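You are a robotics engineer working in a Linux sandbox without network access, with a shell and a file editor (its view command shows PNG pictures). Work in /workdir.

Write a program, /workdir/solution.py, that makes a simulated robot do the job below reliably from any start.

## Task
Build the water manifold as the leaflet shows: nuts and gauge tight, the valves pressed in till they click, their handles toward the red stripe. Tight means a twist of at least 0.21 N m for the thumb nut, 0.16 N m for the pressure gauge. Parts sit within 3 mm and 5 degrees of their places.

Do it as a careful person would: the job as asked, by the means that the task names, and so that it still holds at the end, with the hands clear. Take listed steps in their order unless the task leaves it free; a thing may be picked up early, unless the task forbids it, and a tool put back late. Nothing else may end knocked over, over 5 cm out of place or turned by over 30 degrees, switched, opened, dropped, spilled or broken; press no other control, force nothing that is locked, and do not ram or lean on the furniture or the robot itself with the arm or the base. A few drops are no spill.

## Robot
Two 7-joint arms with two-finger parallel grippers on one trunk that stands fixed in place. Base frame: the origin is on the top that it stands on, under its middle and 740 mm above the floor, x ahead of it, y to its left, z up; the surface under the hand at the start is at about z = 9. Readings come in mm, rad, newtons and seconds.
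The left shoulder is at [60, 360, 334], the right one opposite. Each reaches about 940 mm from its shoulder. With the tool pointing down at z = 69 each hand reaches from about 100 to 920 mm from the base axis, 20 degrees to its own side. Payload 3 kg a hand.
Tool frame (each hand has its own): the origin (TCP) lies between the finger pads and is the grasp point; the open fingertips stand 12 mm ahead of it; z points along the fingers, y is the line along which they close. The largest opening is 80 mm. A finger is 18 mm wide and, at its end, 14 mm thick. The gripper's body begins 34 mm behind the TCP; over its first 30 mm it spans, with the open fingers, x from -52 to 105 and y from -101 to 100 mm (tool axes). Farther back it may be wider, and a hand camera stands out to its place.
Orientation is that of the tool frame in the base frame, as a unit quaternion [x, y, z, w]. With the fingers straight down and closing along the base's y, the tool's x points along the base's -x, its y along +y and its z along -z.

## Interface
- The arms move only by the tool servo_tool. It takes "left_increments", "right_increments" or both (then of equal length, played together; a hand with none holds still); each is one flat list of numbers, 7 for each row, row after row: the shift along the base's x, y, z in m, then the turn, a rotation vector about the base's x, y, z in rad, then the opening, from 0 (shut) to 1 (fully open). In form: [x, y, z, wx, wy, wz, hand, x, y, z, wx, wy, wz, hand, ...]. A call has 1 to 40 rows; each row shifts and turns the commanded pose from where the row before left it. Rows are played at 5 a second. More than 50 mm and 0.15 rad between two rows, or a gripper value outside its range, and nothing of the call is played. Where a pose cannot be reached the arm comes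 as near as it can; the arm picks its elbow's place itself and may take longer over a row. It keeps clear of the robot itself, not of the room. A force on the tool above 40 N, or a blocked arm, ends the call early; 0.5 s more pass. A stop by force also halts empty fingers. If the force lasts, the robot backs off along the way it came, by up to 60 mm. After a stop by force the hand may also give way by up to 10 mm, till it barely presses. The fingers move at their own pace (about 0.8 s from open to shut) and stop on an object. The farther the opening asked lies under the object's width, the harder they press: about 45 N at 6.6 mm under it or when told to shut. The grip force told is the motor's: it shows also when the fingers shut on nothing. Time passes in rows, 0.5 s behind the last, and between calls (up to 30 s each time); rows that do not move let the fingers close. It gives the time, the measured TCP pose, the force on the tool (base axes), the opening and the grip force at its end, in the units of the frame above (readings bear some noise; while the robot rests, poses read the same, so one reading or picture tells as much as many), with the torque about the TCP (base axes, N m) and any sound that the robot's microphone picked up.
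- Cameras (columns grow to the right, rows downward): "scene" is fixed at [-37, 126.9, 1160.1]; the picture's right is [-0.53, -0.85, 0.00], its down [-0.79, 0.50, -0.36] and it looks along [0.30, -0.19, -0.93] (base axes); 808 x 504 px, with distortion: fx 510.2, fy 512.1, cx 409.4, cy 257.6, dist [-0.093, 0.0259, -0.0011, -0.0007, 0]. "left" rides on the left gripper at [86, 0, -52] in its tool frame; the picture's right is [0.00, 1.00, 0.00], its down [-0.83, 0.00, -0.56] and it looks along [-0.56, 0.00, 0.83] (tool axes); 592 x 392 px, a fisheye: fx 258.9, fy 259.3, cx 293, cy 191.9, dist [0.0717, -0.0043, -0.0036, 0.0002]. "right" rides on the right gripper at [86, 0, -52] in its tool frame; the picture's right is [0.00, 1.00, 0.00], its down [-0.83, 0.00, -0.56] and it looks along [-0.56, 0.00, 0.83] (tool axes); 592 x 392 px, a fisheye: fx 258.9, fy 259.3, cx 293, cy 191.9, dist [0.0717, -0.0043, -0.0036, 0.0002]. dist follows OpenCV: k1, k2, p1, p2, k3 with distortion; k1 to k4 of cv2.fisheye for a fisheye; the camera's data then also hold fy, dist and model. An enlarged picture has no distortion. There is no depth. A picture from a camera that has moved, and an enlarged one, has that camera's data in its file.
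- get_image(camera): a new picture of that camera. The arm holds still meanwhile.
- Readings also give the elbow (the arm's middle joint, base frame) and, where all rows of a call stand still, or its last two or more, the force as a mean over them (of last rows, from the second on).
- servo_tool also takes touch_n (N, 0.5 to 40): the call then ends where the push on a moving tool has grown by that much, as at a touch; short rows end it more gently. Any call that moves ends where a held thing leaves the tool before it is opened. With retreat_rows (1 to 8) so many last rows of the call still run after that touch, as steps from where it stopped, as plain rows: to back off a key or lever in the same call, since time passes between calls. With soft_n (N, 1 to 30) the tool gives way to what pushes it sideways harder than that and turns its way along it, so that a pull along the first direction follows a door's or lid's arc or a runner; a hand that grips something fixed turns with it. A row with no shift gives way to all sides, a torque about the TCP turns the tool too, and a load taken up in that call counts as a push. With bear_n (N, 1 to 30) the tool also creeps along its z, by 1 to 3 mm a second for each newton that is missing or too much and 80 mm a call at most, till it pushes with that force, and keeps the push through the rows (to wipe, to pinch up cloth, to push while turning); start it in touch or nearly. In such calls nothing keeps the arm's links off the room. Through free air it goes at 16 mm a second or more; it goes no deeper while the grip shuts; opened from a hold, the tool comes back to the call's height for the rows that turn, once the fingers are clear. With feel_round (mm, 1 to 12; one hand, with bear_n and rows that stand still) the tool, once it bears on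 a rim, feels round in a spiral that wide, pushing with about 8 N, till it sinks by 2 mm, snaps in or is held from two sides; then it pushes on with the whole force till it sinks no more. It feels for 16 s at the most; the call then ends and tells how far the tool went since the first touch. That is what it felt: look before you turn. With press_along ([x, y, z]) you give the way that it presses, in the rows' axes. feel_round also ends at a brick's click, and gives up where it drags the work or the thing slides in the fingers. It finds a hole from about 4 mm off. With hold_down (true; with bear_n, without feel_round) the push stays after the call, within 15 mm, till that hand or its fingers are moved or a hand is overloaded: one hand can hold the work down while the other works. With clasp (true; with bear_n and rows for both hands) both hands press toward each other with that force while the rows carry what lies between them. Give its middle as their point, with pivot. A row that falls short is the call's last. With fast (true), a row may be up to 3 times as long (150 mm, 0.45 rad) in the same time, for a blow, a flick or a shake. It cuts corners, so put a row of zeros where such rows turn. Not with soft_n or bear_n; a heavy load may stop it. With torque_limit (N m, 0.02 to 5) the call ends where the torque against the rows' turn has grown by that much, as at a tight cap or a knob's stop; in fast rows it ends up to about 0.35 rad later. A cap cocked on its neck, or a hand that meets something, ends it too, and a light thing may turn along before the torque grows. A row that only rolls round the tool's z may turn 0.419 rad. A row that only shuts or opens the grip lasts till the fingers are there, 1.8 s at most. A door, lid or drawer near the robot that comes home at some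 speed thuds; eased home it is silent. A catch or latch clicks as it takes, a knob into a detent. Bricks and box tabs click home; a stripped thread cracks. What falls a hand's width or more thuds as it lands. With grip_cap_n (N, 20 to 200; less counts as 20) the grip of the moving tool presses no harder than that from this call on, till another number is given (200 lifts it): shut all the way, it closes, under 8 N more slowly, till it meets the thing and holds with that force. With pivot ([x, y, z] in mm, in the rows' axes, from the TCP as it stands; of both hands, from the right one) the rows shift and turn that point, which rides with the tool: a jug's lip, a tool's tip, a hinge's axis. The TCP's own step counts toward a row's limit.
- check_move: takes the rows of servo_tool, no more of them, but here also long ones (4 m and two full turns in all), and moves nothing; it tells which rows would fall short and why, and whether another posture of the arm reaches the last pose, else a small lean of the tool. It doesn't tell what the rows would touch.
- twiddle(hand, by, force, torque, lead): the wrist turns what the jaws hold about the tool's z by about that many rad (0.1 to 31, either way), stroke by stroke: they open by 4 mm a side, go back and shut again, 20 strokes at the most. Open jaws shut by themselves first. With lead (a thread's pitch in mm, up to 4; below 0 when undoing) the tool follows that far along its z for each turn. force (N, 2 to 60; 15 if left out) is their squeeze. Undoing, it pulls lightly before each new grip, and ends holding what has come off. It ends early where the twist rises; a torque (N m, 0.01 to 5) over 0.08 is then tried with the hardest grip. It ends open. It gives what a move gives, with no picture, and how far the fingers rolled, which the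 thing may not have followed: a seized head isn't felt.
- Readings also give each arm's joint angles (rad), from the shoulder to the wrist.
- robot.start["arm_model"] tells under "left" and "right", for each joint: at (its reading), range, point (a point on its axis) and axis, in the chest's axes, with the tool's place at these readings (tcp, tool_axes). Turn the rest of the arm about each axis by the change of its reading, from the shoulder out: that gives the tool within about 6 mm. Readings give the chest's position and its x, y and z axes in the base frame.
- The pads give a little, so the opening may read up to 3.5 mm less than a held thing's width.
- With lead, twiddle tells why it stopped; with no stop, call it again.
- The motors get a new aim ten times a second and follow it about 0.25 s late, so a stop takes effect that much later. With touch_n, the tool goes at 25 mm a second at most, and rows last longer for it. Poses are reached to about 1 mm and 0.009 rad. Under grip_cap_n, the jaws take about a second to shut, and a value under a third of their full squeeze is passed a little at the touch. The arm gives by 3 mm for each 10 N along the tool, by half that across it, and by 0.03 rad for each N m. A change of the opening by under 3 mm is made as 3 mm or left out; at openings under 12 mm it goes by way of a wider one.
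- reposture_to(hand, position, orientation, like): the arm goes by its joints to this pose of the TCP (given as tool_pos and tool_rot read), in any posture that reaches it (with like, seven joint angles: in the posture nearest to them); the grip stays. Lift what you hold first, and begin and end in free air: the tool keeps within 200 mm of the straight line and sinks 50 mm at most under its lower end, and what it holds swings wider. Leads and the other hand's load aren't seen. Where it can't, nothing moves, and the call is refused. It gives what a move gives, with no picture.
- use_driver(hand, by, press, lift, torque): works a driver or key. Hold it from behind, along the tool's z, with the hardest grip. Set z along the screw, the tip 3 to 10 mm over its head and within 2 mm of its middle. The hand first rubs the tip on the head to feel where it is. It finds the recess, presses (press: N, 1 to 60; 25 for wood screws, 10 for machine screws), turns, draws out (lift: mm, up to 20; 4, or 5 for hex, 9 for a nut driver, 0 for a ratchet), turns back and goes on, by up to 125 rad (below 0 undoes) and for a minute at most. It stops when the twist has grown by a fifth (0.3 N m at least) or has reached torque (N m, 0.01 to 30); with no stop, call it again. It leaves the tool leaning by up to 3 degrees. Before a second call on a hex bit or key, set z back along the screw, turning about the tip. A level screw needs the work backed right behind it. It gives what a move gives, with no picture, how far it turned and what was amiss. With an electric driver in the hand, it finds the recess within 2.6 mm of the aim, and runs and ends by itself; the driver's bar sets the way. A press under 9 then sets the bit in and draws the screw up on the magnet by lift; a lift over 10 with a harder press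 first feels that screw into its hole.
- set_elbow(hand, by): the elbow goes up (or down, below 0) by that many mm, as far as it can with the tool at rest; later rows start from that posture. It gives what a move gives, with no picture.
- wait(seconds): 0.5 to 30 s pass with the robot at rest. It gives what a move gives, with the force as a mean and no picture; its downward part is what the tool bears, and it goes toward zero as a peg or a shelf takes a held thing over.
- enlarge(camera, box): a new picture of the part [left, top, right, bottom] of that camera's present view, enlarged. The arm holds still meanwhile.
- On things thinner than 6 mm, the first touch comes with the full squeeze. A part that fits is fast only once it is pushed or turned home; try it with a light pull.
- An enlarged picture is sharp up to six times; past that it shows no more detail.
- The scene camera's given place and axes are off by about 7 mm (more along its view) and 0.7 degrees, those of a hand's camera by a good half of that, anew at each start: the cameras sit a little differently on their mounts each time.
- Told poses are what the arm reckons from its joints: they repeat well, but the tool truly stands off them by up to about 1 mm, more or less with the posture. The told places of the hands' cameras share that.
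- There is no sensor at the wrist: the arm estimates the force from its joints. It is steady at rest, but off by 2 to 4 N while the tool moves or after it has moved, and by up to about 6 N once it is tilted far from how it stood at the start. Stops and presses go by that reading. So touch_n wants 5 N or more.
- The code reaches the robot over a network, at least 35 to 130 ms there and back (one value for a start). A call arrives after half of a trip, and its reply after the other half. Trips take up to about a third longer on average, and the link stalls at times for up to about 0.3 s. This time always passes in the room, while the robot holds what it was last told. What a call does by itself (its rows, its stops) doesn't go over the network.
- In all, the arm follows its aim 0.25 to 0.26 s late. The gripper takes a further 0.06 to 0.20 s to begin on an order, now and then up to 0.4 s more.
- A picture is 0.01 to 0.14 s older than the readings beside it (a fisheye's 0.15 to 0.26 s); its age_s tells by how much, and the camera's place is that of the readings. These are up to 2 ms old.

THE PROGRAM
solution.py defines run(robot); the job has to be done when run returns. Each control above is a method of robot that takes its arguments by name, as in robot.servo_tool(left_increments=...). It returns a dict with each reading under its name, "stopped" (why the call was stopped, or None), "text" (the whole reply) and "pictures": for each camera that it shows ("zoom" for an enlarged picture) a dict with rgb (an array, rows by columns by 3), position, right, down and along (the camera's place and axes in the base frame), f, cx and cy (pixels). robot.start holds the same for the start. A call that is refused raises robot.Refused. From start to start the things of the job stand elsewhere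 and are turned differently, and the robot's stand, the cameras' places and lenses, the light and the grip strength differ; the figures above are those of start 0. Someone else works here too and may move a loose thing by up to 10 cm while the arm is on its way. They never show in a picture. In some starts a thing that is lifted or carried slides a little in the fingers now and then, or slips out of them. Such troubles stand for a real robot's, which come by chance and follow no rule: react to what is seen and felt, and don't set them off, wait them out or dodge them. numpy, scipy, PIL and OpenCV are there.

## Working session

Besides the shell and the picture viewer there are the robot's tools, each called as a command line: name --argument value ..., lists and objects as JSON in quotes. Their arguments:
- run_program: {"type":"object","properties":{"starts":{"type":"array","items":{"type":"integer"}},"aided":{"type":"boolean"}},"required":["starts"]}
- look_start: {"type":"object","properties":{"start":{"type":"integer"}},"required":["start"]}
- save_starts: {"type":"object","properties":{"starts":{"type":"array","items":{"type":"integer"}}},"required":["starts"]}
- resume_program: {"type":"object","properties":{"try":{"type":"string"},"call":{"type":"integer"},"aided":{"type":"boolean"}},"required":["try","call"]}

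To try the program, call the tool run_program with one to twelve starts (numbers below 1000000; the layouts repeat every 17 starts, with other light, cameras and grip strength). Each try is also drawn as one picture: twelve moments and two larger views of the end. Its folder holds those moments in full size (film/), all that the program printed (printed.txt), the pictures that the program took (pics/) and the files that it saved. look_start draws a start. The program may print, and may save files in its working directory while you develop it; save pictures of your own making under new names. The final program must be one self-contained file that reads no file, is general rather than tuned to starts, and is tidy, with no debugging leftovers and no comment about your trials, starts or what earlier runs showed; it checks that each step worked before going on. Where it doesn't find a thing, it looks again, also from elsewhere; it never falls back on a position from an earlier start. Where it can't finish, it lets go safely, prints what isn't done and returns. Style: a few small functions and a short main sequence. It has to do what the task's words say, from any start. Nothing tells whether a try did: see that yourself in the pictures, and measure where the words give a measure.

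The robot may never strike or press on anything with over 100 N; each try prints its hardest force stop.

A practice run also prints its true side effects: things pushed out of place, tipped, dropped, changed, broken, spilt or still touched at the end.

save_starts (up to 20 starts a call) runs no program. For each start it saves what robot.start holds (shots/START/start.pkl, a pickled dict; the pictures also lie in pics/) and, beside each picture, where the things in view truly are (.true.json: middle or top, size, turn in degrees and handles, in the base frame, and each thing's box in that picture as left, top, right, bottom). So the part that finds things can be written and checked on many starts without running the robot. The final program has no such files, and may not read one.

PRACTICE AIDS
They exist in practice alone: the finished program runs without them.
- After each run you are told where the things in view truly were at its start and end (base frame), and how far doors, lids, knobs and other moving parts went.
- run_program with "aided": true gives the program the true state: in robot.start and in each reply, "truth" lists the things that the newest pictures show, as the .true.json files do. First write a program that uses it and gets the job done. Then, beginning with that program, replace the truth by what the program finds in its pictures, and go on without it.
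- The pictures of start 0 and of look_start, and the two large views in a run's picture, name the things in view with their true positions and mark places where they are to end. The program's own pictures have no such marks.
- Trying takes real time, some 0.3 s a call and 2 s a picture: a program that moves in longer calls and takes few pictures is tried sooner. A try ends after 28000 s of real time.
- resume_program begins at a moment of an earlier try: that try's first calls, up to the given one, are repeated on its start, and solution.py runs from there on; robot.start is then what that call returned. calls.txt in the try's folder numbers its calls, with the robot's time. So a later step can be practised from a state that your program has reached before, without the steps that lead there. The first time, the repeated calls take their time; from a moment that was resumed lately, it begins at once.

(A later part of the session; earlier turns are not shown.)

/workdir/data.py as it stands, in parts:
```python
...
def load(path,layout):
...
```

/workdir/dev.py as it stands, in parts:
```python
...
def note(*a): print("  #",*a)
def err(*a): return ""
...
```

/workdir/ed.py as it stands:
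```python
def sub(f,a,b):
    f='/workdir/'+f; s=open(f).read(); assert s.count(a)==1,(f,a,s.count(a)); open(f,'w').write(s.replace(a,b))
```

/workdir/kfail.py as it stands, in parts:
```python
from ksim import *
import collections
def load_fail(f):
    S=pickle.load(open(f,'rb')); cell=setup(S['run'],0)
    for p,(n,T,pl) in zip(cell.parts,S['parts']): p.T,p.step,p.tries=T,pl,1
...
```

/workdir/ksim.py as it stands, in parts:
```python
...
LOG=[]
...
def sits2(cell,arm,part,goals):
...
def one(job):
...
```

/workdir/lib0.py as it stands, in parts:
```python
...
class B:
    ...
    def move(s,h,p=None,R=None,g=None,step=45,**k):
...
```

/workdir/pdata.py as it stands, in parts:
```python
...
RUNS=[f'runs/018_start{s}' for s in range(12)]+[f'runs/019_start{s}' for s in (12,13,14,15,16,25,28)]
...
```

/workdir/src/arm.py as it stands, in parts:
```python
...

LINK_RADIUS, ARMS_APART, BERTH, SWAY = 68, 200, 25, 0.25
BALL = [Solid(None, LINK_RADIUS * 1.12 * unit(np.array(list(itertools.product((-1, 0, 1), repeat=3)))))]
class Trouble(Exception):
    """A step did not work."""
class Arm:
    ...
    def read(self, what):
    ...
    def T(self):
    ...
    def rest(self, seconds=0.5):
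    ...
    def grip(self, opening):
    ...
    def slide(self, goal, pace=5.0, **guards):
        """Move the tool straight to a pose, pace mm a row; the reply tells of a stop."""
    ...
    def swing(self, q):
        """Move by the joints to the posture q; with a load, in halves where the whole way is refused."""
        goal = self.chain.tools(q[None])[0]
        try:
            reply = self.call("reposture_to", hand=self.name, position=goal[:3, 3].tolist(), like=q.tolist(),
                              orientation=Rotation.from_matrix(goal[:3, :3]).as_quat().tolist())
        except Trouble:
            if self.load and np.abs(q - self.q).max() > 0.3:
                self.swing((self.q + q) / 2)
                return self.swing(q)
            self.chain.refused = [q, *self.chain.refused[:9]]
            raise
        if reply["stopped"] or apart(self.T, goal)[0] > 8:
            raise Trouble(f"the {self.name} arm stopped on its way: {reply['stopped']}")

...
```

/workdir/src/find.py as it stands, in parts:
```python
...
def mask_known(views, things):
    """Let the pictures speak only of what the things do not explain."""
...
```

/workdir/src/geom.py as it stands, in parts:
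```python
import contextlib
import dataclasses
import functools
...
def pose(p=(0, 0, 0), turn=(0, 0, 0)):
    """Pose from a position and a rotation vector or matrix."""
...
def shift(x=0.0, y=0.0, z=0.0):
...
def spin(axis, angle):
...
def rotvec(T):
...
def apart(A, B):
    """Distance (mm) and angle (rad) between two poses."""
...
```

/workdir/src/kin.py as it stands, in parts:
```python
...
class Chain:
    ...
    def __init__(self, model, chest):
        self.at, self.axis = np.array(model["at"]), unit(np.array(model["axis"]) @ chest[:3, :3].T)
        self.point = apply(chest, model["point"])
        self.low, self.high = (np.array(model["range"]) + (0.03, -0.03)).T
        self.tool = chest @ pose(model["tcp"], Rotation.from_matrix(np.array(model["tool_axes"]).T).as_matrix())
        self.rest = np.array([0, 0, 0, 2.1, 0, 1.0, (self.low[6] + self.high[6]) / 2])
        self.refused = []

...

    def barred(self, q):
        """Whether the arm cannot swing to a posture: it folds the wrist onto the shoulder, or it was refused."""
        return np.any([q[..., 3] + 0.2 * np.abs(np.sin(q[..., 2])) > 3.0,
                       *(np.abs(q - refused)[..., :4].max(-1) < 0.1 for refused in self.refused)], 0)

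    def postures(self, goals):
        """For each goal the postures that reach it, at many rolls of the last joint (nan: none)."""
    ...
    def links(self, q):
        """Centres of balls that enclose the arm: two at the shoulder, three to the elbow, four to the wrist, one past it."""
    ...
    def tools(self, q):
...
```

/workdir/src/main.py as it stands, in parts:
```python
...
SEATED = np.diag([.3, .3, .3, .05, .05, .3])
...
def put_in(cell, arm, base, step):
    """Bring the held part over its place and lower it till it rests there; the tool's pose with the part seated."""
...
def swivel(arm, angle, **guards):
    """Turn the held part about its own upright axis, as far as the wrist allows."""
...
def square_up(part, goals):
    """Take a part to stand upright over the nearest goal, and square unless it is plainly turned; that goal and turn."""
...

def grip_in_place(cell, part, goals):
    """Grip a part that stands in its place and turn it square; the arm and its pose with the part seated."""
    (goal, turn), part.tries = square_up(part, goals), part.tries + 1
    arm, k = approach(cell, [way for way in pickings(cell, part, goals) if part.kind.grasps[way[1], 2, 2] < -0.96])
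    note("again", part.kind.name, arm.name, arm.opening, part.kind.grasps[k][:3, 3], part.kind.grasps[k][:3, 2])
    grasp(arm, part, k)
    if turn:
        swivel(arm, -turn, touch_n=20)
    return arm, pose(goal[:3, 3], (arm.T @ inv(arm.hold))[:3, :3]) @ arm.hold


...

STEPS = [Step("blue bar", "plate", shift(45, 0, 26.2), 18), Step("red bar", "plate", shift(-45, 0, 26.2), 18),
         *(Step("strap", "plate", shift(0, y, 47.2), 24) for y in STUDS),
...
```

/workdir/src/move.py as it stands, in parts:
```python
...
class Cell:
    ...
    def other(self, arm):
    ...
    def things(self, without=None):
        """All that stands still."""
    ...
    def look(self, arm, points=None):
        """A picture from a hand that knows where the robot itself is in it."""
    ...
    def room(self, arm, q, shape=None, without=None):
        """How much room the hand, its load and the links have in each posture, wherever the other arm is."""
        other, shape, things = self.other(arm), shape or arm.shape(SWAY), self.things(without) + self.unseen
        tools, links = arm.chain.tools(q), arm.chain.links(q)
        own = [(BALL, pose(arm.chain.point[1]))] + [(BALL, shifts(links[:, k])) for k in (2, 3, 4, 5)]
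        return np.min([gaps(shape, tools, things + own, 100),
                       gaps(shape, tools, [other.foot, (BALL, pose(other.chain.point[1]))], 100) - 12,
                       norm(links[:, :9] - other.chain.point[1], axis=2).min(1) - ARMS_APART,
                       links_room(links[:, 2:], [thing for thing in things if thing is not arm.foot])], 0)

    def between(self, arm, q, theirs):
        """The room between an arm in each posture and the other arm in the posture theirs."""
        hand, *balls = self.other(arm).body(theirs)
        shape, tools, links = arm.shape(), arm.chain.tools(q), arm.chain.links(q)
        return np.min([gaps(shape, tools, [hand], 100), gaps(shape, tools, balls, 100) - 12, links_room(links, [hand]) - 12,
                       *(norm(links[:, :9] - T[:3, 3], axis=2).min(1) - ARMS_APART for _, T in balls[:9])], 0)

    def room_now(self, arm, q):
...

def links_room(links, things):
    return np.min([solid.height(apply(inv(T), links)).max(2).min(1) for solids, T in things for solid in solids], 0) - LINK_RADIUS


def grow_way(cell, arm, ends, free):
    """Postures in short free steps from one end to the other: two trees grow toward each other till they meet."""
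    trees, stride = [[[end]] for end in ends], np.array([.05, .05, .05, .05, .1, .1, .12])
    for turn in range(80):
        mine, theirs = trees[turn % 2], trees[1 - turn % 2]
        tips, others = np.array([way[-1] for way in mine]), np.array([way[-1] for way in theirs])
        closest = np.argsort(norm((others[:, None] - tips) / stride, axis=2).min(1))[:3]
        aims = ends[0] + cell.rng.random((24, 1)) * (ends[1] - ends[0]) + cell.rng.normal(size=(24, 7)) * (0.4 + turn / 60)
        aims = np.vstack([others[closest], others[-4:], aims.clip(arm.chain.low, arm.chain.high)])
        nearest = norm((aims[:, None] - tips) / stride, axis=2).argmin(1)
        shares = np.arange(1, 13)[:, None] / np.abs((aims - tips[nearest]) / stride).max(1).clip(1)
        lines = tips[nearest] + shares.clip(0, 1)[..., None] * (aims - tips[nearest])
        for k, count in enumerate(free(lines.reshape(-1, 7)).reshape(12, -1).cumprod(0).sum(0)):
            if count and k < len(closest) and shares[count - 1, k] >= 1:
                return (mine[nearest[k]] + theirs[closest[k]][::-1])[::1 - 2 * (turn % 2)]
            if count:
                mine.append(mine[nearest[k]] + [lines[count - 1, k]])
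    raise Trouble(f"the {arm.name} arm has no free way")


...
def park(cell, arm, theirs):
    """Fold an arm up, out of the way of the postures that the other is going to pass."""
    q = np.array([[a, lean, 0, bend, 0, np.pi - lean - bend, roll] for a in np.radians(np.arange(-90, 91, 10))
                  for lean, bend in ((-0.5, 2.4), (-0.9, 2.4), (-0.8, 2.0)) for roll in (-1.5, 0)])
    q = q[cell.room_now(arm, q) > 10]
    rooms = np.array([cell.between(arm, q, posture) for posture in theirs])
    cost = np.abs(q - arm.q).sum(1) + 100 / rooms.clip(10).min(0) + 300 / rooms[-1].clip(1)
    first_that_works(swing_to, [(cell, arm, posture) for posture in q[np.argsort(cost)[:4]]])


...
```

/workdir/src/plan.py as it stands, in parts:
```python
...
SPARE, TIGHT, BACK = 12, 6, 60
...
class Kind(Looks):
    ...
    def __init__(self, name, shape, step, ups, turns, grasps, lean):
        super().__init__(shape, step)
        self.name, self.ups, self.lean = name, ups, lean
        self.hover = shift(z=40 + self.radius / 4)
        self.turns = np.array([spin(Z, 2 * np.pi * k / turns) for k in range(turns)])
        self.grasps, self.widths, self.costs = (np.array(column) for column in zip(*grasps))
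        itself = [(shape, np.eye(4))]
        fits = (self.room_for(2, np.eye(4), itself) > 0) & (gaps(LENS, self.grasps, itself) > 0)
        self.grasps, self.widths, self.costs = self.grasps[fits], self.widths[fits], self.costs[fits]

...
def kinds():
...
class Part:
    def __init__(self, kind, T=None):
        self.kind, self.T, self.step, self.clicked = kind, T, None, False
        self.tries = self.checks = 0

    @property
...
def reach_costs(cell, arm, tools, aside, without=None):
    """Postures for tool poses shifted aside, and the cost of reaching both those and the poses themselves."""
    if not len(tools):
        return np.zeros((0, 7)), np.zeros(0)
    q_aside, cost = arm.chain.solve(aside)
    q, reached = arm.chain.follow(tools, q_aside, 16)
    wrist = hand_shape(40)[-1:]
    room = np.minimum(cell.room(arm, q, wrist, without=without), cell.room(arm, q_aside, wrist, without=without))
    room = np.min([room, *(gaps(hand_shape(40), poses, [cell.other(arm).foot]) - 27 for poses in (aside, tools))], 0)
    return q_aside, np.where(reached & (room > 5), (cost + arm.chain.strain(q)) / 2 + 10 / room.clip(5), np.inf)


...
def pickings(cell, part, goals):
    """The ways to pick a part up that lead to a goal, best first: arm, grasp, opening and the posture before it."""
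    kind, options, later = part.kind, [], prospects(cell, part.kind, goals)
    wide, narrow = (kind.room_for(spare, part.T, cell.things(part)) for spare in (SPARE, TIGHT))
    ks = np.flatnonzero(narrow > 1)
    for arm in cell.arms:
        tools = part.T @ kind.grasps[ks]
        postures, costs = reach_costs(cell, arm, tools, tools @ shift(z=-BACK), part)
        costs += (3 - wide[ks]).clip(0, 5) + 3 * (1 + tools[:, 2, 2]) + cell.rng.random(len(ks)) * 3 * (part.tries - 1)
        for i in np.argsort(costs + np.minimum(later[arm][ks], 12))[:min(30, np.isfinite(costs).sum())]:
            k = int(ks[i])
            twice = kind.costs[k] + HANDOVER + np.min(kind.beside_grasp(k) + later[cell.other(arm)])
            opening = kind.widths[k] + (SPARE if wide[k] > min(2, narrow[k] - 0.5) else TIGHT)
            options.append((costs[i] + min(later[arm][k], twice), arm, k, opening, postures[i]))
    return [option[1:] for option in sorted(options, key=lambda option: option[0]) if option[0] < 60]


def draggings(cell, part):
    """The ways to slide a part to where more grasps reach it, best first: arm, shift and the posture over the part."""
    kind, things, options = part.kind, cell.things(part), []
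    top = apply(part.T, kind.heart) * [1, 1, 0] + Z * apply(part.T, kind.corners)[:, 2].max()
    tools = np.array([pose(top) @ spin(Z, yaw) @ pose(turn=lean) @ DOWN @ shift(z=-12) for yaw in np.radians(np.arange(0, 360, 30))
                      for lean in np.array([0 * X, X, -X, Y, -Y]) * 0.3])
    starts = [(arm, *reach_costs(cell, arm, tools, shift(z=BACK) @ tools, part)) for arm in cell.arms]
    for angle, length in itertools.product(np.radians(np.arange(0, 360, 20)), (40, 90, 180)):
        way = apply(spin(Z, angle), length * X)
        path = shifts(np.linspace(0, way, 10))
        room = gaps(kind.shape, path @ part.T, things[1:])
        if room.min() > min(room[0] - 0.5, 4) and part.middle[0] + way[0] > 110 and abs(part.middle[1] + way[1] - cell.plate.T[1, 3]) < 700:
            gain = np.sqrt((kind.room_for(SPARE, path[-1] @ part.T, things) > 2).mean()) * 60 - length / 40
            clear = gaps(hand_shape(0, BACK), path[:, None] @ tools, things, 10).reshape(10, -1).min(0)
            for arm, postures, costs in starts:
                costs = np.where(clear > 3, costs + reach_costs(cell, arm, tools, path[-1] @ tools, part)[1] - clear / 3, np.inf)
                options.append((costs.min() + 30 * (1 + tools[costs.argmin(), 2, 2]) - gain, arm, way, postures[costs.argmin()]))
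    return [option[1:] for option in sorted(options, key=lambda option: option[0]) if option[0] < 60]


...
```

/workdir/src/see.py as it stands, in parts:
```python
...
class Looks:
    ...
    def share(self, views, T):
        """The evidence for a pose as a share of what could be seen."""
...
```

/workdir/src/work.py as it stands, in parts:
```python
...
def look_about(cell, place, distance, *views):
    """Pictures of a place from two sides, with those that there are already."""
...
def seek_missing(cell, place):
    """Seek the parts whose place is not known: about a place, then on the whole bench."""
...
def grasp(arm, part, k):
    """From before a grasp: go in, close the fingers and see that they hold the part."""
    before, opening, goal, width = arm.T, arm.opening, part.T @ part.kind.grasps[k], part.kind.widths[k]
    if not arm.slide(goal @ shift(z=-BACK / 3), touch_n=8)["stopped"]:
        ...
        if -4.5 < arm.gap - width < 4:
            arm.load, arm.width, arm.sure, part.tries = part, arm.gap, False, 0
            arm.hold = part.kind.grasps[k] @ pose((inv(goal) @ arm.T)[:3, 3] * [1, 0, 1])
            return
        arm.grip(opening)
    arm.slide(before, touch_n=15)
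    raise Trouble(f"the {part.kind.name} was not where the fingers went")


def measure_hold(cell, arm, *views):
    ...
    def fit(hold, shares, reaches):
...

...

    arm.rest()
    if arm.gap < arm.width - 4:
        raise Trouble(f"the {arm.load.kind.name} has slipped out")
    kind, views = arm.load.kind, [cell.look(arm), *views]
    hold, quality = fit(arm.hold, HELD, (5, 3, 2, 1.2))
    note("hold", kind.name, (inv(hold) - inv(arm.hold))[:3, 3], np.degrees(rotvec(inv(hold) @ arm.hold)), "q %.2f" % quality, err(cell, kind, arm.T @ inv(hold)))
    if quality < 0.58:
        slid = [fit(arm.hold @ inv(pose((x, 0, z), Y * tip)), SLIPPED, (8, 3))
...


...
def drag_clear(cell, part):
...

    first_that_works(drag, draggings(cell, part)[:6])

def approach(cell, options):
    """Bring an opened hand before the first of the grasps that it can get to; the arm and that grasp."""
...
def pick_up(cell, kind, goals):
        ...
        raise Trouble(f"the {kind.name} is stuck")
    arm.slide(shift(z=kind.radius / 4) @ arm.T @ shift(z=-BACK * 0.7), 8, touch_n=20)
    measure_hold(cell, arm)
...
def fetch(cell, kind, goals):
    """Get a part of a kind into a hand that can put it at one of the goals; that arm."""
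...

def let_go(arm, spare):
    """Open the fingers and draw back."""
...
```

```bash
cd /workdir && cat > e_.py <<'E'
from ed import sub
s=open('src/main.py').read()
a=s.index('def grip_in_place'); b=s.index('STEPS = [')
s=s[:a]+'''def make_fast(arm, step, seated):
    """Fasten the held part where it needs that, and let go of it."""
    arm.load.fast = not step.fasten or step.fasten(arm, seated)
    arm.load.step = step
    let_go(arm, TIGHT + 1)


def grip_again(cell, part, goals):
    """Grip a part that stands in its place, turn it square and fasten it anew."""
    step, (goal, turn), part.tries = part.step, square_up(part, goals), part.tries + 1
    arm, k = approach(cell, [way for way in pickings(cell, part, goals) if part.kind.grasps[way[1], 2, 2] < -0.96])
    note("again", part.kind.name, arm.name, arm.opening, part.kind.grasps[k][:3, 3], part.kind.grasps[k][:3, 2], turn)
    grasp(arm, part, k)
    if turn:
        swivel(arm, -turn, touch_n=20)
    make_fast(arm, step, pose(goal[:3, 3], (arm.T @ inv(arm.hold))[:3, :3]) @ arm.hold)


def deviation(cell, part, goals):
    """How far (mm, rad) pictures from two sides show the part off its goal; it may face the other way."""
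    kind, (goal, _) = part.kind, square_up(part, goals)
    cell.arms[0].rest()
    views = [cell.look(arm) for arm in cell.arms if norm(arm.T[:3, 3] - part.middle) < 130]
    views = look_about(cell, part.middle, 180 + kind.radius / 2, *views)
    mask_known(views, [])
    fits = [kind.fit(views, part.T @ spin(Z, yaw), cell.things(part), SEATED, (5, 3, 2, 1.2))
            for yaw in ((0, np.pi) if len(goals) == 1 else (0,))]
    part.T, quality = max(fits, key=lambda found: found[1] + kind.share(views, found[0]))
    note("sits", part.kind.name, (part.T - goal)[:3, 3], np.degrees(rotvec(part.T @ inv(goal))), "q %.2f" % quality, err(cell, part.kind, part.T))
    return apart(part.T, goal) if quality > 0.35 else (np.inf, np.inf)


def install(cell, step):
    """Put a part in unless one stands there, and see that it is fast and sits; if it doesn't, mend that and tell the trouble."""
    kind = kinds()[step.name]
    base = next((part for part in cell.parts if part.kind.name == step.base), cell.plate)
    goals = base.T @ step.seat @ kind.turns
    if not any(part.step is step for part in cell.parts):
        arm = fetch(cell, kind, goals)
        make_fast(arm, step, put_in(cell, arm, base, step))
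    part = next(part for part in cell.parts if part.step is step)
    distance, angle = deviation(cell, part, goals)
    if not part.fast or distance > 2.8 + 0.4 * part.doubts or angle > 0.045 + 0.01 * part.doubts:
        part.doubts = min(part.doubts + 1, 2)
        if step.fasten and (part.fast or distance < 12):
            grip_again(cell, part, goals)
        else:
            part.step = None
        raise Trouble(f"the {kind.name} did not sit in its place")


'''+s[b:]
open('src/main.py','w').write(s)
sub('src/plan.py','''        self.kind, self.T, self.step, self.clicked = kind, T, None, False
        self.tries = self.checks = 0
''','''        self.kind, self.T, self.step, self.missed = kind, T, None, []
        self.clicked = self.fast = False
        self.tries = self.doubts = 0
''')
sub('src/plan.py','''        for i in np.argsort(costs + np.minimum''','''        costs += sum(8 * (np.abs(tools - T) / [1, 1, 1, 60] < 0.2).all((1, 2)) for T in part.missed)
        for i in np.argsort(costs + np.minimum''')
sub('src/work.py','''            arm.load, arm.width, arm.sure, part.tries = part, arm.gap, False, 0
''','''            arm.load, arm.width, arm.sure, part.step, part.tries = part, arm.gap, False, None, 0
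''')
sub('src/work.py','''    arm.slide(before, touch_n=15)
''','''    part.missed.append(goal)
    arm.slide(before, touch_n=15)
''')
# drags
sub('src/plan.py','for lean in np.array([0 * X, X, -X, Y, -Y]) * 0.3])','for lean in np.array([0 * X, X, -X, Y, -Y, 2 * Y, -2 * Y]) * 0.3])')
sub('src/plan.py','''                costs = np.where(clear > 3, costs + reach_costs(cell, arm, tools, path[-1] @ tools, part)[1] - clear / 3, np.inf)
                options.append((costs.min() + 30 * (1 + tools[costs.argmin(), 2, 2]) - gain, arm, way, postures[costs.argmin()]))
''','''                costs = costs + reach_costs(cell, arm, tools, path[-1] @ tools, part)[1] + 30 * (1 + tools[:, 2, 2])
                costs = np.where(clear > 3, costs - clear / 3 + 3 * cell.rng.random(len(tools)), np.inf)
                options.append((costs.min() - gain, arm, way, postures[costs.argmin()]))
''')
sub('src/work.py','draggings(cell, part)[:6]','draggings(cell, part)[:15]')
# sway
sub('src/arm.py','68, 200, 25, 0.25','68, 200, 25, 0.5')
sub('src/plan.py','shift(z=40 + self.radius / 4)','shift(z=max(40 + self.radius / 4, 0.8 * self.radius))')
sub('src/work.py','shift(z=kind.radius / 4) @ arm.T @','shift(z=kind.radius / 2) @ arm.T @')
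sub('src/arm.py','''        if reply["stopped"] or apart''','''        if reply["stopped"]:
            self.sure = False
            self.slide(shift(z=50) @ self.T, touch_n=12)
        if reply["stopped"] or apart''')
sub('src/work.py','''            if arm.gap < arm.width - 4:
                arm.load.T, arm.load = None, None
                arm.grip(80)
                seek_missing(cell, arm.T[:3, 3])
            elif not keep:
''','''            if arm.gap < 3:
                arm.load.T, arm.load = None, None
                arm.grip(80)
                seek_missing(cell, arm.T[:3, 3])
            elif arm.gap < arm.width - 4 or not keep:
''')
# park
sub('src/move.py','''    cost = np.abs(q - arm.q).sum(1) + 100 / rooms.clip(10).min(0) + 300 / rooms[-1].clip(1)
''','''    aside = norm(arm.chain.tools(q)[:, None, :2, 3] - cell.other(arm).chain.links(theirs[-1][None])[..., :2], axis=2).min(1)
    cost = np.abs(q - arm.q).sum(1) + 100 / rooms.clip(10).min(0) + 300 / rooms[-1].clip(1) + (400 - aside).clip(0) / 50
''')
E
python3 e_.py; sed -i 's/def let_go(arm, spare):/def let_go(arm, spare):/' src/work.py; cat ksim.py | head -120
```

```text
"""offline kinematic run of the planner with perfect perception"""
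from pdata import *
import dev,time,collections
RES={r:p for r,H,p in pickle.load(open('/workdir/p1.pkl','rb'))}
LOG=[]
dev.note=lambda *a:LOG.append(' '.join(str(x) for x in a))
def fake_call(self,control,**k):
    cell=self.cell; cell.n[control]+=1
    if control=='reposture_to':
        q=np.array(k['like']); o=cell.other(self)
        d=np.linalg.norm(self.chain.links(np.linspace(self.q,q,15))[1:,8,None]-o.chain.links(o.q[None])[0,:9],axis=2).min()
        if d<196: cell.n['refused']+=1; raise Trouble('refused')
        setq(self,q)
    if control=='servo_tool':
        rows=np.reshape(k[self.name+'_increments'],(-1,7)); T=self.T; q=self.q[None]
        for r in rows:
            T=T.copy(); T[:3,3]+=r[:3]*1000; T[:3,:3]=cv2.Rodrigues(r[3:6])[0]@T[:3,:3]
        lo,hi=self.chain.low,self.chain.high; self.chain.low,self.chain.high=lo-.02,hi+.02
        q,ok=self.chain.follow(T[None],q,8); self.chain.low,self.chain.high=lo,hi
        if not ok[0]: cell.n['short']+=1; LOG.append('SHORT')
        g=rows[-1,6]*80
        if g==0: g=self.width if self.load else getattr(self,'expect',0)
        setq(self,q[0],g)
    return dict(stopped='twist' if control=='twiddle' else None,text='snap')
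Arm.call=fake_call
class V:
    def __init__(s,arm): s.T=arm.T@arm.camera
Cell.look=lambda self,arm,points=None:V(arm)
Looks.fit=lambda self,views,T,*a,**k:(T,1.0)
Looks.match=lambda self,views,T:(np.ones(1),np.ones(1))
dev.mask_known=lambda *a:None
dev.find_parts=lambda *a:None
dev.search=lambda kind,views,others,places,*known:known[0]
_grasp=dev.grasp
def g2(arm,part,k): arm.expect=part.kind.widths[k]; _grasp(arm,part,k)
dev.grasp=g2
def fast(arm,seated): arm.slide(seated); return True
for st in STEPS:
    if st.fasten: st.fasten=fast
def sits2(cell,arm,part,goals):
    part.T=square_up(part,goals); look_about(cell,part.middle,180+part.kind.radius/2,cell.look(arm))
    if 'valve' in part.kind.name and arm.width==22: LOG.append('ROUND'); return 0,.1
    return 0,0
dev.deviation=sits2
def blame(cell,arm,q):
    other=cell.other(arm); q=q[None]; tool=arm.chain.forward(q)[0]; links=arm.chain.links(q); theirs=other.chain.links(other.q[None])[0]; sh=arm.shape(SWAY)
    out=why(cell,sh,tool,cell.things()+[(BALL,pose(p)) for p in [arm.chain.point[1],*links[0,2:6]]],6)+' |o '+why(cell,arm.shape(),tool,other.body(other.q)[:1],6)+' |f '+why(cell,sh,tool,[other.foot]+[(BALL,pose(p)) for p in theirs],18)
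    D=np.linalg.norm(links[0,:9,None]-theirs[:9],axis=2)
    if D.min()<206: out+=' links%s %.0f'%(np.array(np.unravel_index(D.argmin(),D.shape)),D.min())
    for solids,T in cell.things()+other.body(other.q)[:1]:
        for j,solid in enumerate(solids):
            g=solid.height(apply(inv(T),links[0,2:])).max(1)-LINK_RADIUS
            if T is not arm.foot[1] and g.min()<6: out+=' L%d-%s%d:%.0f'%(g.argmin()+2,tname(cell,solids),j,g.min())
    return out
_fw=dev.swing_to
def fw(cell,arm,goal):
    try: _fw(cell,arm,goal)
    except Trouble as e:
        r=cell.room_now(arm,np.array([arm.q,goal])); cell.n['noway']+=1
        LOG.append(f'NOWAY {e} {sys._getframe(1).f_code.co_name} rooms {r} from {arm.T[:3,3]} to {arm.chain.forward(goal[None])[0][0][:3,3]} q {goal} other {cell.other(arm).q} A: {blame(cell,arm,arm.q)} B: {blame(cell,arm,goal)}')
        raise
dev.swing_to=fw
_ftw=dev.first_that_works
def ftw(action,options):
    try: return _ftw(action,options)
    except Trouble: LOG.append(f'EXHAUSTED {sys._getframe(1).f_code.co_name} {len(options)}'); raise
dev.first_that_works=ftw
def setup(run,seed):
    cell,_=empty_cell(run); cell.n=collections.Counter(); rng=np.random.default_rng(seed); cell.rng=np.random.default_rng(seed)
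    for a in cell.arms: a.cell=cell
    for p,(n,T) in zip(cell.parts,RES[run]): p.T=T
    for p in cell.parts if seed else []:
        for _ in range(20):
            if p.kind.name=='nut' or abs(p.T[2,2])<.98 and abs(p.T[2,2])>.1: break
            c=p.middle*[1,1,0]; T=pose(c+[*rng.uniform(-70,70,2),0])@spin(Z,rng.uniform(-.5,.5))@pose(-c)@p.T
            if gaps(p.kind.shape,T,cell.things(p)[1:])[0]>12 and apply(T,p.kind.centre)[0]>100 and abs(apply(T,p.kind.centre)[1]-cell.plate.T[1,3])<720: p.T=T; break
    return cell
def one(job):
    run,seed=job; t0=time.time(); LOG.clear(); cell=setup(run,seed); out=[]
    for i,st in enumerate(STEPS):
        n=len(LOG); errs=[]
        for attempt in range(4):
            try: install(cell,st); break
            except Trouble as e:
                errs.append(str(e)[-11:]); LOG.append(f'TROUBLE {i} '+str(e))
                if attempt==0: pickle.dump(dict(run=run,parts=[(p.kind.name,p.T,bool(p.step)) for p in cell.parts],q=[a.q for a in cell.arms],step=i),open(f'/tmp/fail_{run.split("start")[1]}_{seed}_{i}.pkl','wb'))
                with contextlib.suppress(Trouble): recover(cell,keep=attempt%2==0)
        else:
            out.append(f'FAIL {i} {st.name} {errs}')
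            pickle.dump(dict(run=run,parts=[(p.kind.name,p.T,bool(p.step)) for p in cell.parts],q=[a.q for a in cell.arms],step=i),open(f'/tmp/fail_{run.split("start")[1]}_{seed}_{i}.pkl','wb'))
            for a in cell.arms: a.load=None
            p=[p for p in cell.parts if p.kind.name==st.name and not p.step][0]; p.T=goals_of(cell,st)[0]; p.step=True
            continue
        h=sum(l.startswith('taker') for l in LOG[n:])
        if errs or h>('valve' in st.name): out.append(f'{i}:{st.name} h{h} {errs or ""}')
    print(run[14:],seed,'%.0fs'%(time.time()-t0),'swings',cell.n['reposture_to'],'noway',cell.n['noway'],'ref',cell.n['refused'],'short',cell.n['short'],out,flush=True)
    open(f'/tmp/ksim_{run.split("start")[1]}_{seed}.txt','w').write('\n'.join(LOG))
if __name__=='__main__':
    import multiprocessing as mp
    seed=int(sys.argv[1]); runs=[r for r in RUNS[:17] if len(sys.argv)<3 or r.split('start')[1] in sys.argv[2:]]
    with mp.Pool(2) as P: P.map(one,[(r,seed) for r in runs],1)
```

```bash
cd /workdir && cat > e_.py <<'E'
from ed import sub
sub('ksim.py','''def sits2(cell,arm,part,goals):
    part.T=square_up(part,goals); look_about(cell,part.middle,180+part.kind.radius/2,cell.look(arm))
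    if 'valve' in part.kind.name and arm.width==22: LOG.append('ROUND'); return 0,.1
''','''def sits2(cell,part,goals):
    arm=min(cell.arms,key=lambda a:norm(a.T[:3,3]-part.middle))
    part.T=square_up(part,goals)[0]; look_about(cell,part.middle,180+part.kind.radius/2,cell.look(arm))
    if 'valve' in part.kind.name and arm.width==22: LOG.append('ROUND'); return 0,.1
''')
E
python3 e_.py; export OMP_NUM_THREADS=1 OPENBLAS_NUM_THREADS=1; nohup python3 ksim.py 0 > /tmp/k0.txt 2>&1 &
sleep 570; cat /tmp/k0.txt
```

```text
0 0 171s swings 175 noway 16 ref 0 short 1 ["FAIL 2 strap [' room there', ' room there', ' room there', ' room there']", "FAIL 3 strap [' room there', ' room there', ' room there', ' room there']", '5:nut h2 ', '12:red valve h2 ']
2 0 87s swings 167 noway 8 ref 0 short 0 ["FAIL 2 strap [' room there', ' room there', ' room there', ' room there']", "FAIL 3 strap [' room there', ' room there', ' room there', ' room there']", '6:gauge h2 ', '10:red valve h2 ']
1 0 273s swings 176 noway 21 ref 0 short 0 ["FAIL 2 strap [' room there', ' room there', ' room there', ' room there']", "FAIL 3 strap [' room there', ' room there', ' room there', ' room there']", "10:red valve h1 ['no free way', 'no free way']"]
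3 0 75s swings 163 noway 8 ref 0 short 1 ["FAIL 2 strap [' room there', ' room there', ' room there', ' room there']", "FAIL 3 strap [' room there', ' room there', ' room there', ' room there']", '7:blue valve h2 ']
4 0 81s swings 171 noway 8 ref 0 short 0 ["FAIL 2 strap [' room there', ' room there', ' room there', ' room there']", "FAIL 3 strap [' room there', ' room there', ' room there', ' room there']"]
5 0 84s swings 180 noway 8 ref 0 short 1 ["FAIL 2 strap [' room there', ' room there', ' room there', ' room there']", "FAIL 3 strap [' room there', ' room there', ' room there', ' room there']", '8:blue valve h2 ', "12:red valve h1 ['n its place']"]
6 0 108s swings 172 noway 12 ref 0 short 0 ["FAIL 2 strap [' room there', ' room there', ' room there', ' room there']", "FAIL 3 strap [' room there', ' room there', ' room there', ' room there']", '12:red valve h2 ']
7 0 111s swings 171 noway 12 ref 0 short 0 ["FAIL 2 strap [' room there', ' room there', ' room there', ' room there']", "FAIL 3 strap [' room there', ' room there', ' room there', ' room there']", '12:red valve h2 ']
```

```bash
cd /workdir && pkill -f ksim.py; python3 - <<'E'
from ed import sub
sub('src/plan.py','shift(z=max(40 + self.radius / 4, 0.8 * self.radius))','shift(z=35 + 0.6 * self.radius)')
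E
grep -h "NOWAY" /tmp/ksim_1_0.txt | grep -v "no room" | cut -c1-330 | head -8; export OMP_NUM_THREADS=1 OPENBLAS_NUM_THREADS=1; nohup python3 ksim.py 0 > /tmp/k0.txt 2>&1 &
sleep 560; cat /tmp/k0.txt
```

```text
NOWAY the right arm has no free way travel rooms [69.45 13.63] from [ 420.58 -128.54  205.46] to [294.84 401.9  154.28] q [ 1.21  1.1   0.14  0.79 -0.13  1.25 -1.83] other [ 0.17 -0.5   0.    2.4   0.    1.24 -1.5 ] A:  |o  |f  B:  |o  |f 
NOWAY the right arm has no free way travel rooms [69.45 13.63] from [ 420.58 -128.54  205.46] to [294.84 401.9  154.28] q [ 1.21  1.1   0.14  0.79 -0.13  1.25 -1.83] other [ 0.17 -0.5   0.    2.4   0.    1.24 -1.5 ] A:  |o  |f  B:  |o  |f 
NOWAY the right arm has no free way first_that_works rooms [14.69 11.44] from [294.86 401.86 161.07] to [ 365.73 -103.73  397.73] q [ 0.7  -0.5   0.    2.4   0.    1.24 -1.5 ] other [ 0.17 -0.5   0.    2.4   0.    1.24 -1.5 ] A:  |o  |f  B:  |o  |f 
NOWAY the right arm has no free way first_that_works rooms [14.69 22.74] from [294.86 401.86 161.07] to [ 405.61 -160.7   397.73] q [ 0.52 -0.5   0.    2.4   0.    1.24 -1.5 ] other [ 0.17 -0.5   0.    2.4   0.    1.24 -1.5 ] A:  |o  |f  B:  |o  |f 
NOWAY the right arm has no free way first_that_works rooms [14.69 35.25] from [294.86 401.86 161.07] to [ 434.99 -223.72  397.73] q [ 0.35 -0.5   0.    2.4   0.    1.24 -1.5 ] other [ 0.17 -0.5   0.    2.4   0.    1.24 -1.5 ] A:  |o  |f  B:  |o  |f 
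NOWAY the right arm has no free way first_that_works rooms [14.69 48.57] from [294.86 401.86 161.07] to [ 452.98 -290.88  397.73] q [ 0.17 -0.5   0.    2.4   0.    1.24 -1.5 ] other [ 0.17 -0.5   0.    2.4   0.    1.24 -1.5 ] A:  |o  |f  B:  |o  |f 
NOWAY the right arm has no free way first_that_works rooms [14.69 22.74] from [294.86 401.86 161.07] to [ 405.61 -160.7   397.73] q [ 0.52 -0.5   0.    2.4   0.    1.24 -1.5 ] other [ 0.17 -0.5   0.    2.4   0.    1.24 -1.5 ] A:  |o  |f  B:  |o  |f 
NOWAY the right arm has no free way first_that_works rooms [14.69 35.25] from [294.86 401.86 161.07] to [ 434.99 -223.72  397.73] q [ 0.35 -0.5   0.    2.4   0.    1.24 -1.5 ] other [ 0.17 -0.5   0.    2.4   0.    1.24 -1.5 ] A:  |o  |f  B:  |o  |f 
1 0 97s swings 152 noway 0 ref 0 short 0 []
0 0 139s swings 168 noway 6 ref 0 short 1 ['5:nut h2 ', '12:red valve h2 ']
2 0 101s swings 174 noway 2 ref 0 short 0 ['6:gauge h2 ', '10:red valve h2 ']
3 0 92s swings 164 noway 3 ref 0 short 1 ['7:blue valve h2 ']
4 0 70s swings 153 noway 0 ref 0 short 0 []
6 0 63s swings 147 noway 0 ref 0 short 0 ['12:red valve h2 ']
7 0 109s swings 165 noway 3 ref 0 short 0 ['3:strap h1 ', '12:red valve h2 ']
5 0 259s swings 170 noway 22 ref 0 short 1 ['8:blue valve h2 ', "12:red valve h1 ['n its place']"]
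```

```bash
cd /workdir; pgrep -fa ksim.py | head -3; cat /tmp/k0.txt
```

```text
1 0 97s swings 152 noway 0 ref 0 short 0 []
0 0 139s swings 168 noway 6 ref 0 short 1 ['5:nut h2 ', '12:red valve h2 ']
2 0 101s swings 174 noway 2 ref 0 short 0 ['6:gauge h2 ', '10:red valve h2 ']
3 0 92s swings 164 noway 3 ref 0 short 1 ['7:blue valve h2 ']
4 0 70s swings 153 noway 0 ref 0 short 0 []
6 0 63s swings 147 noway 0 ref 0 short 0 ['12:red valve h2 ']
7 0 109s swings 165 noway 3 ref 0 short 0 ['3:strap h1 ', '12:red valve h2 ']
5 0 259s swings 170 noway 22 ref 0 short 1 ['8:blue valve h2 ', "12:red valve h1 ['n its place']"]
8 0 123s swings 179 noway 5 ref 0 short 0 ['5:nut h2 ', '6:gauge h1 ', '10:red valve h2 ', '12:red valve h2 ']
9 0 79s swings 152 noway 2 ref 0 short 0 ['2:strap h1 ', '9:blue valve h2 ']
10 0 59s swings 153 noway 0 ref 0 short 0 []
11 0 160s swings 167 noway 4 ref 0 short 0 ["FAIL 10 red valve ['no free way', 'no free way', 'no free way', 'no free way']"]
12 0 140s swings 162 noway 6 ref 0 short 0 ['6:gauge h1 ', '10:red valve h2 ']
14 0 66s swings 168 noway 1 ref 0 short 0 ['5:nut h2 ', '6:gauge h1 ']
15 0 71s swings 145 noway 2 ref 0 short 1 []
13 0 178s swings 178 noway 14 ref 0 short 0 ["8:blue valve h1 ['n its place']", '10:red valve h2 ', "12:red valve h2 [' tight spot']"]
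16 0 102s swings 200 noway 5 ref 0 short 0 ['6:gauge h1 ', '8:blue valve h2 ', "10:red valve h1 ['n its place']", "11:red valve h1 ['n its place']"]
```

```bash
cd /workdir && grep -h "NOWAY\|EXHAUS\|TROUBLE" /tmp/ksim_11_0.txt | cut -c1-330 | head -8; echo; grep -h "NOWAY\|EXHAUS\|TROUBLE" /tmp/ksim_5_0.txt | cut -c1-300 | head -8;  echo; grep -h "NOWAY\|EXHAUS\|TROUBLE" /tmp/ksim_13_0.txt | cut -c1-300 | head -6; grep -B8 -m1 "TROUBLE 10" /tmp/ksim_11_0.txt | cut -c1-200
```

```text
NOWAY the right arm has no free way travel rooms [79.65 19.04] from [388.75 -26.73 154.38] to [295.53 401.8  158.05] q [ 1.21  1.1   0.14  0.79 -0.13  1.26 -1.83] other [ 0.35 -0.5   0.    2.4   0.    1.24 -1.5 ] A:  |o  |f  B:  |o  |f 
TROUBLE 10 the right arm has no free way
NOWAY the right arm has no free way travel rooms [79.65 19.04] from [388.75 -26.73 154.38] to [295.53 401.8  158.05] q [ 1.21  1.1   0.14  0.79 -0.13  1.26 -1.83] other [ 0.35 -0.5   0.    2.4   0.    1.24 -1.5 ] A:  |o  |f  B:  |o  |f 
TROUBLE 10 the right arm has no free way
NOWAY the right arm has no free way travel rooms [70.41 17.5 ] from [ 520.46 -229.98  114.41] to [295.53 401.8  158.05] q [ 1.21  1.1   0.14  0.79 -0.13  1.26 -1.83] other [ 0.35 -0.5   0.    2.4   0.    1.24  0.  ] A:  |o  |f  B:  |o  |f 
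TROUBLE 10 the right arm has no free way
NOWAY the right arm has no free way travel rooms [70.41 17.5 ] from [ 520.46 -229.98  114.41] to [295.53 401.8  158.05] q [ 1.21  1.1   0.14  0.79 -0.13  1.26 -1.83] other [ 0.35 -0.5   0.    2.4   0.    1.24  0.  ] A:  |o  |f  B:  |o  |f 
TROUBLE 10 the right arm has no free way

NOWAY the right arm has no free way first_that_works rooms [12.77 12.77] from [ 405.28 -160.55  397.93] to [ 292.65 -225.55  497.65] q [ 0.52 -0.9   0.    2.4   0.    1.64 -1.5 ] other [ 1.17  0.6   0.13  1.66 -0.59  0.77 -1.71] A:  |o  |f  B:  |o  |f 
NOWAY the right arm has no free way first_that_works rooms [12.77 12.77] from [ 405.28 -160.55  397.93] to [ 273.45 -236.64  622.54] q [ 0.52 -0.8   0.    2.    0.    1.94 -1.5 ] other [ 1.17  0.6   0.13  1.66 -0.59  0.77 -1.71] A:  |o  |f  B:  |o  |f 
NOWAY the right arm has no free way first_that_works rooms [12.77 12.01] from [ 405.28 -160.55  397.93] to [ 312.44 -268.02  497.65] q [ 0.35 -0.9   0.    2.4   0.    1.64 -1.5 ] other [ 1.17  0.6   0.13  1.66 -0.59  0.77 -1.71] A:  |o  |f  B:  |o  |f 
NOWAY the right arm has no free way first_that_works rooms [12.77 10.26] from [ 405.28 -160.55  397.93] to [ 324.56 -313.28  497.65] q [ 0.17 -0.9   0.    2.4   0.    1.64 -1.5 ] other [ 1.17  0.6   0.13  1.66 -0.59  0.77 -1.71] A:  |o  |f  B:  |o  |f 
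EXHAUSTED park 4
NOWAY the left arm has no room there travel rooms [ 15.86 -51.29] from [ 299.23 -314.29  182.22] to [ 482.67 -170.53  166.85] q [ 0.96  0.52 -0.01  1.83 -0.54  0.67 -1.67] other [ 0.52 -0.5   0.    2.4   0.    1.24 -1.5 ] A:  |o  |f  B:  |o h5-other0:-22.9 h5-other1:-15.0 h5-other2:5.1 |f  L9-other0
NOWAY the left arm has no free way first_that_works rooms [15.86 51.23] from [ 299.23 -314.29  182.22] to [144.21 128.18 622.48] q [ 1.22 -0.8   0.    2.    0.    1.94 -1.5 ] other [ 0.52 -0.5   0.    2.4   0.    1.24 -1.5 ] A:  |o  |f  B:  |o  |f 
NOWAY the left arm has no free way first_that_works rooms [15.86 57.47] from [ 299.23 -314.29  182.22] to [458.85 359.9  397.88] q [ 0.   -0.5   0.    2.4   0.    1.24 -1.5 ] other [ 0.52 -0.5   0.    2.4   0.    1.24 -1.5 ] A:  |o  |f  B:  |o  |f 

TROUBLE 8 the blue valve did not sit in its place
NOWAY the right arm has no room there travel rooms [ 24.95 -10.99] from [245.16 145.68 161.25] to [222.8  182.92 209.21] q [ 1.17  0.37  0.2   1.86 -0.31  1.24 -0.48] other [-0.7  -0.5   0.    2.4   0.    1.24 -1.5 ] A:  |o  |f  B:  |o  |f h2-BALL0:1.0 h5-BALL0:6.5 links[8 0] 193
TROUBLE 12 the red valve lay in a tight spot
NOWAY the left arm has no free way first_that_works rooms [17.45 17.45] from [194.59 127.01 497.46] to [183.52 146.19 622.32] q [ 1.05 -0.8   0.    2.    0.    1.94 -1.5 ] other [ 1.27  0.38  0.18  2.34 -0.16  0.44  1.57] A:  |o  |f  B:  |o  |f 
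NOWAY the left arm has no free way first_that_works rooms [17.45 17.45] from [194.59 127.01 497.46] to [218.77 170.85 622.32] q [ 0.87 -0.8   0.    2.    0.    1.94 -1.5 ] other [ 1.27  0.38  0.18  2.34 -0.16  0.44  1.57] A:  |o  |f  B:  |o  |f 
NOWAY the left arm has no free way first_that_works rooms [17.45 17.45] from [194.59 127.01 497.46] to [249.2  201.27 622.32] q [ 0.7  -0.8   0.    2.    0.    1.94 -1.5 ] other [ 1.27  0.38  0.18  2.34 -0.16  0.44  1.57] A:  |o  |f  B:  |o  |f 
last look [0. 0. 0.] [-0. -0.  0.] q 1.00 
hold red valve [0. 0. 0.] [-0.  0.  0.] q 1.00 
meet 23 [ 0.  0. 44.] [ 0.  0. -1.] [[ -0.03  -0.81  -0.59]
 [383.35  -0.23 125.32]]
hold red valve [0. 0. 0.] [-0. -0.  0.] q 1.00 
taker sees [ 0. -0.  0.] [-0.  0. -0.] q 1.00 
hold red valve [-0.  0.  0.] [ 0. -0.  0.] q 1.00 
NOWAY the right arm has no free way travel rooms [79.65 19.04] from [388.75 -26.73 154.38] to [295.53 401.8  158.05] q [ 1.21  1.1   0.14  0.79 -0.13  1.26 -1.83] other [ 0.35 -0.5   0.    2.4   0.   
TROUBLE 10 the right arm has no free way
```

```bash
cd /workdir && python3 - <<'E'
from ed import sub
sub('src/move.py','''                       norm(links[:, :9] - other.chain.point[1], axis=2).min(1) - ARMS_APART,
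''','''                       arms_room(links, other.chain.point[1]),
''')
sub('src/move.py','''                       *(norm(links[:, :9] - T[:3, 3], axis=2).min(1) - ARMS_APART for _, T in balls[:9])], 0)
''','''                       *(arms_room(links, T[:3, 3]) for _, T in balls[:9])], 0)
''')
sub('src/move.py','''def links_room(links, things):
''','''def arms_room(links, point):
    """The room between links and a point of the other arm; it counts threefold, as the robot's own margin is in it."""
    return 3 * (norm(links[:, :9] - point, axis=2).min(1) - ARMS_APART)


def links_room(links, things):
''')
sub('src/move.py','''    q = np.array([[a, lean, 0, bend, 0, np.pi - lean - bend, roll] for a in np.radians(np.arange(-90, 91, 10))
                  for lean, bend in ((-0.5, 2.4), (-0.9, 2.4), (-0.8, 2.0)) for roll in (-1.5, 0)])
''','''    folds = (-0.5, 0, 2.4), (-0.9, 0, 2.4), (-0.8, 0, 2.0), (0, 1.2, 1.8), (0, -1.2, 1.8)
    q = np.array([[a, lean, twist, bend, 0, np.pi - lean - bend, roll] for a in np.radians(np.arange(-90, 91, 10))
                  for lean, twist, bend in folds for roll in (-1.5, 0)])
''')
sub('src/move.py','''    raise Trouble(f"the {arm.name} arm has no free way")
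''','''    arm.chain.shun(ends[1])
    raise Trouble(f"the {arm.name} arm has no free way")
''')
sub('src/arm.py','self.chain.refused = [q, *self.chain.refused[:9]]','self.chain.shun(q)')
sub('src/kin.py','''    def barred(self, q):
        """Whether the arm cannot swing to a posture: it folds the wrist onto the shoulder, or it was refused."""
        return np.any([q[..., 3] + 0.2 * np.abs(np.sin(q[..., 2])) > 3.0,
                       *(np.abs(q - refused)[..., :4].max(-1) < 0.1 for refused in self.refused)], 0)
''','''    def barred(self, q):
        """Whether the arm cannot swing to a posture: it folds the wrist onto the shoulder, or it has lately not got there."""
        return np.any([q[..., 3] + 0.2 * np.abs(np.sin(q[..., 2])) > 3.0,
                       *(np.abs(q - shunned)[..., :4].max(-1) < 0.1 for shunned in self.shunned)], 0)
''')
sub('src/kin.py','self.refused = []','self.shunned = collections.deque(maxlen=10)')
sub('src/geom.py','import contextlib\n','import collections\nimport contextlib\n')
sub('src/move.py','arm.chain.shun(ends[1])','arm.chain.shunned.append(ends[1])')
sub('src/arm.py','self.chain.shun(q)','self.chain.shunned.append(q)')
sub('src/plan.py','+ 10 / room.clip(5)','+ 25 / room.clip(5)')
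E
export OMP_NUM_THREADS=1 OPENBLAS_NUM_THREADS=1; nohup sh -c 'python3 ksim.py 0 > /tmp/k0.txt 2>&1; python3 ksim.py 1 > /tmp/k1.txt 2>&1' >/dev/null 2>&1 &
sleep 575; cat /tmp/k0.txt
```

```text
0 0 140s swings 194 noway 5 ref 0 short 1 ['5:nut h2 ', '12:red valve h2 ']
1 0 189s swings 246 noway 1 ref 0 short 0 []
2 0 96s swings 179 noway 0 ref 0 short 0 ['10:red valve h2 ']
3 0 80s swings 178 noway 1 ref 0 short 1 ['7:blue valve h2 ']
4 0 99s swings 165 noway 5 ref 0 short 0 []
5 0 96s swings 179 noway 5 ref 0 short 1 ['8:blue valve h2 ', "12:red valve h1 ['n its place']"]
6 0 77s swings 179 noway 0 ref 0 short 0 ['12:red valve h2 ']
7 0 70s swings 159 noway 0 ref 0 short 0 ['3:strap h1 ', '12:red valve h2 ']
8 0 140s swings 206 noway 9 ref 0 short 0 ["2:strap h0 ['no free way']", '5:nut h2 ', '6:gauge h1 ', '10:red valve h2 ', '12:red valve h2 ']
```

```bash
cd /workdir && sleep 420; tail -n +10 /tmp/k0.txt; pkill -f "ksim.py"; cat > a_.py <<'E'
import sys; sys.argv=['x']
from ksim import *
import dev
_s=dev.swing_to
def s2(cell,arm,goal):
    n=cell.n['reposture_to']; q0=arm.q; t=time.time(); f=sys._getframe(1); names=[]
    while f and len(names)<4: 
        if f.f_code.co_name not in('first_that_works','ftw','travel'): names.append(f.f_code.co_name)
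        f=f.f_back
    try: _s(cell,arm,goal)
    finally:
        k=cell.n['reposture_to']-n
        if k>3 or time.time()-t>5: print(names[:2],arm.name,bool(arm.load),k,'%.0fs'%(time.time()-t),q0.round(1),goal.round(1))
        cell.n[names[0]]+=k
    C[:]=[cell]
C=[]
dev.swing_to=s2
one(([r for r in RUNS[:17] if r.endswith('start1')][0],0)); print(C[0].n)
E
export OMP_NUM_THREADS=1 OPENBLAS_NUM_THREADS=1; timeout 170 python3 a_.py
```

```text
9 0 167s swings 236 noway 1 ref 0 short 0 ['2:strap h1 ', '9:blue valve h2 ']
10 0 122s swings 228 noway 0 ref 0 short 0 []
12 0 146s swings 238 noway 0 ref 0 short 0 ['6:gauge h1 ', '10:red valve h2 ']
11 0 249s swings 297 noway 3 ref 0 short 0 []
14 0 93s swings 186 noway 0 ref 0 short 0 ['5:nut h2 ', '6:gauge h1 ']
13 0 163s swings 216 noway 9 ref 0 short 0 ["8:blue valve h1 ['n its place']", '10:red valve h2 ', "12:red valve h2 [' tight spot']"]
15 0 65s swings 148 noway 0 ref 0 short 1 []
16 0 145s swings 278 noway 0 ref 0 short 0 ['6:gauge h1 ', '8:blue valve h2 ', '10:red valve h2 ', "11:red valve h1 ['n its place']", "12:red valve h1 ['n its place']"]
Still running in the background as job /tmp/bash_jobs.1000/bc344b9d4099 (pid 6939).
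```

```bash
sleep 30; cat /tmp/bash_jobs.1000/bc344b9d4099/stdout | tail -n +9; cat /tmp/bash_jobs.1000/bc344b9d4099/rc; pgrep -fa "ksim|a_.py"
```

```text
124
```

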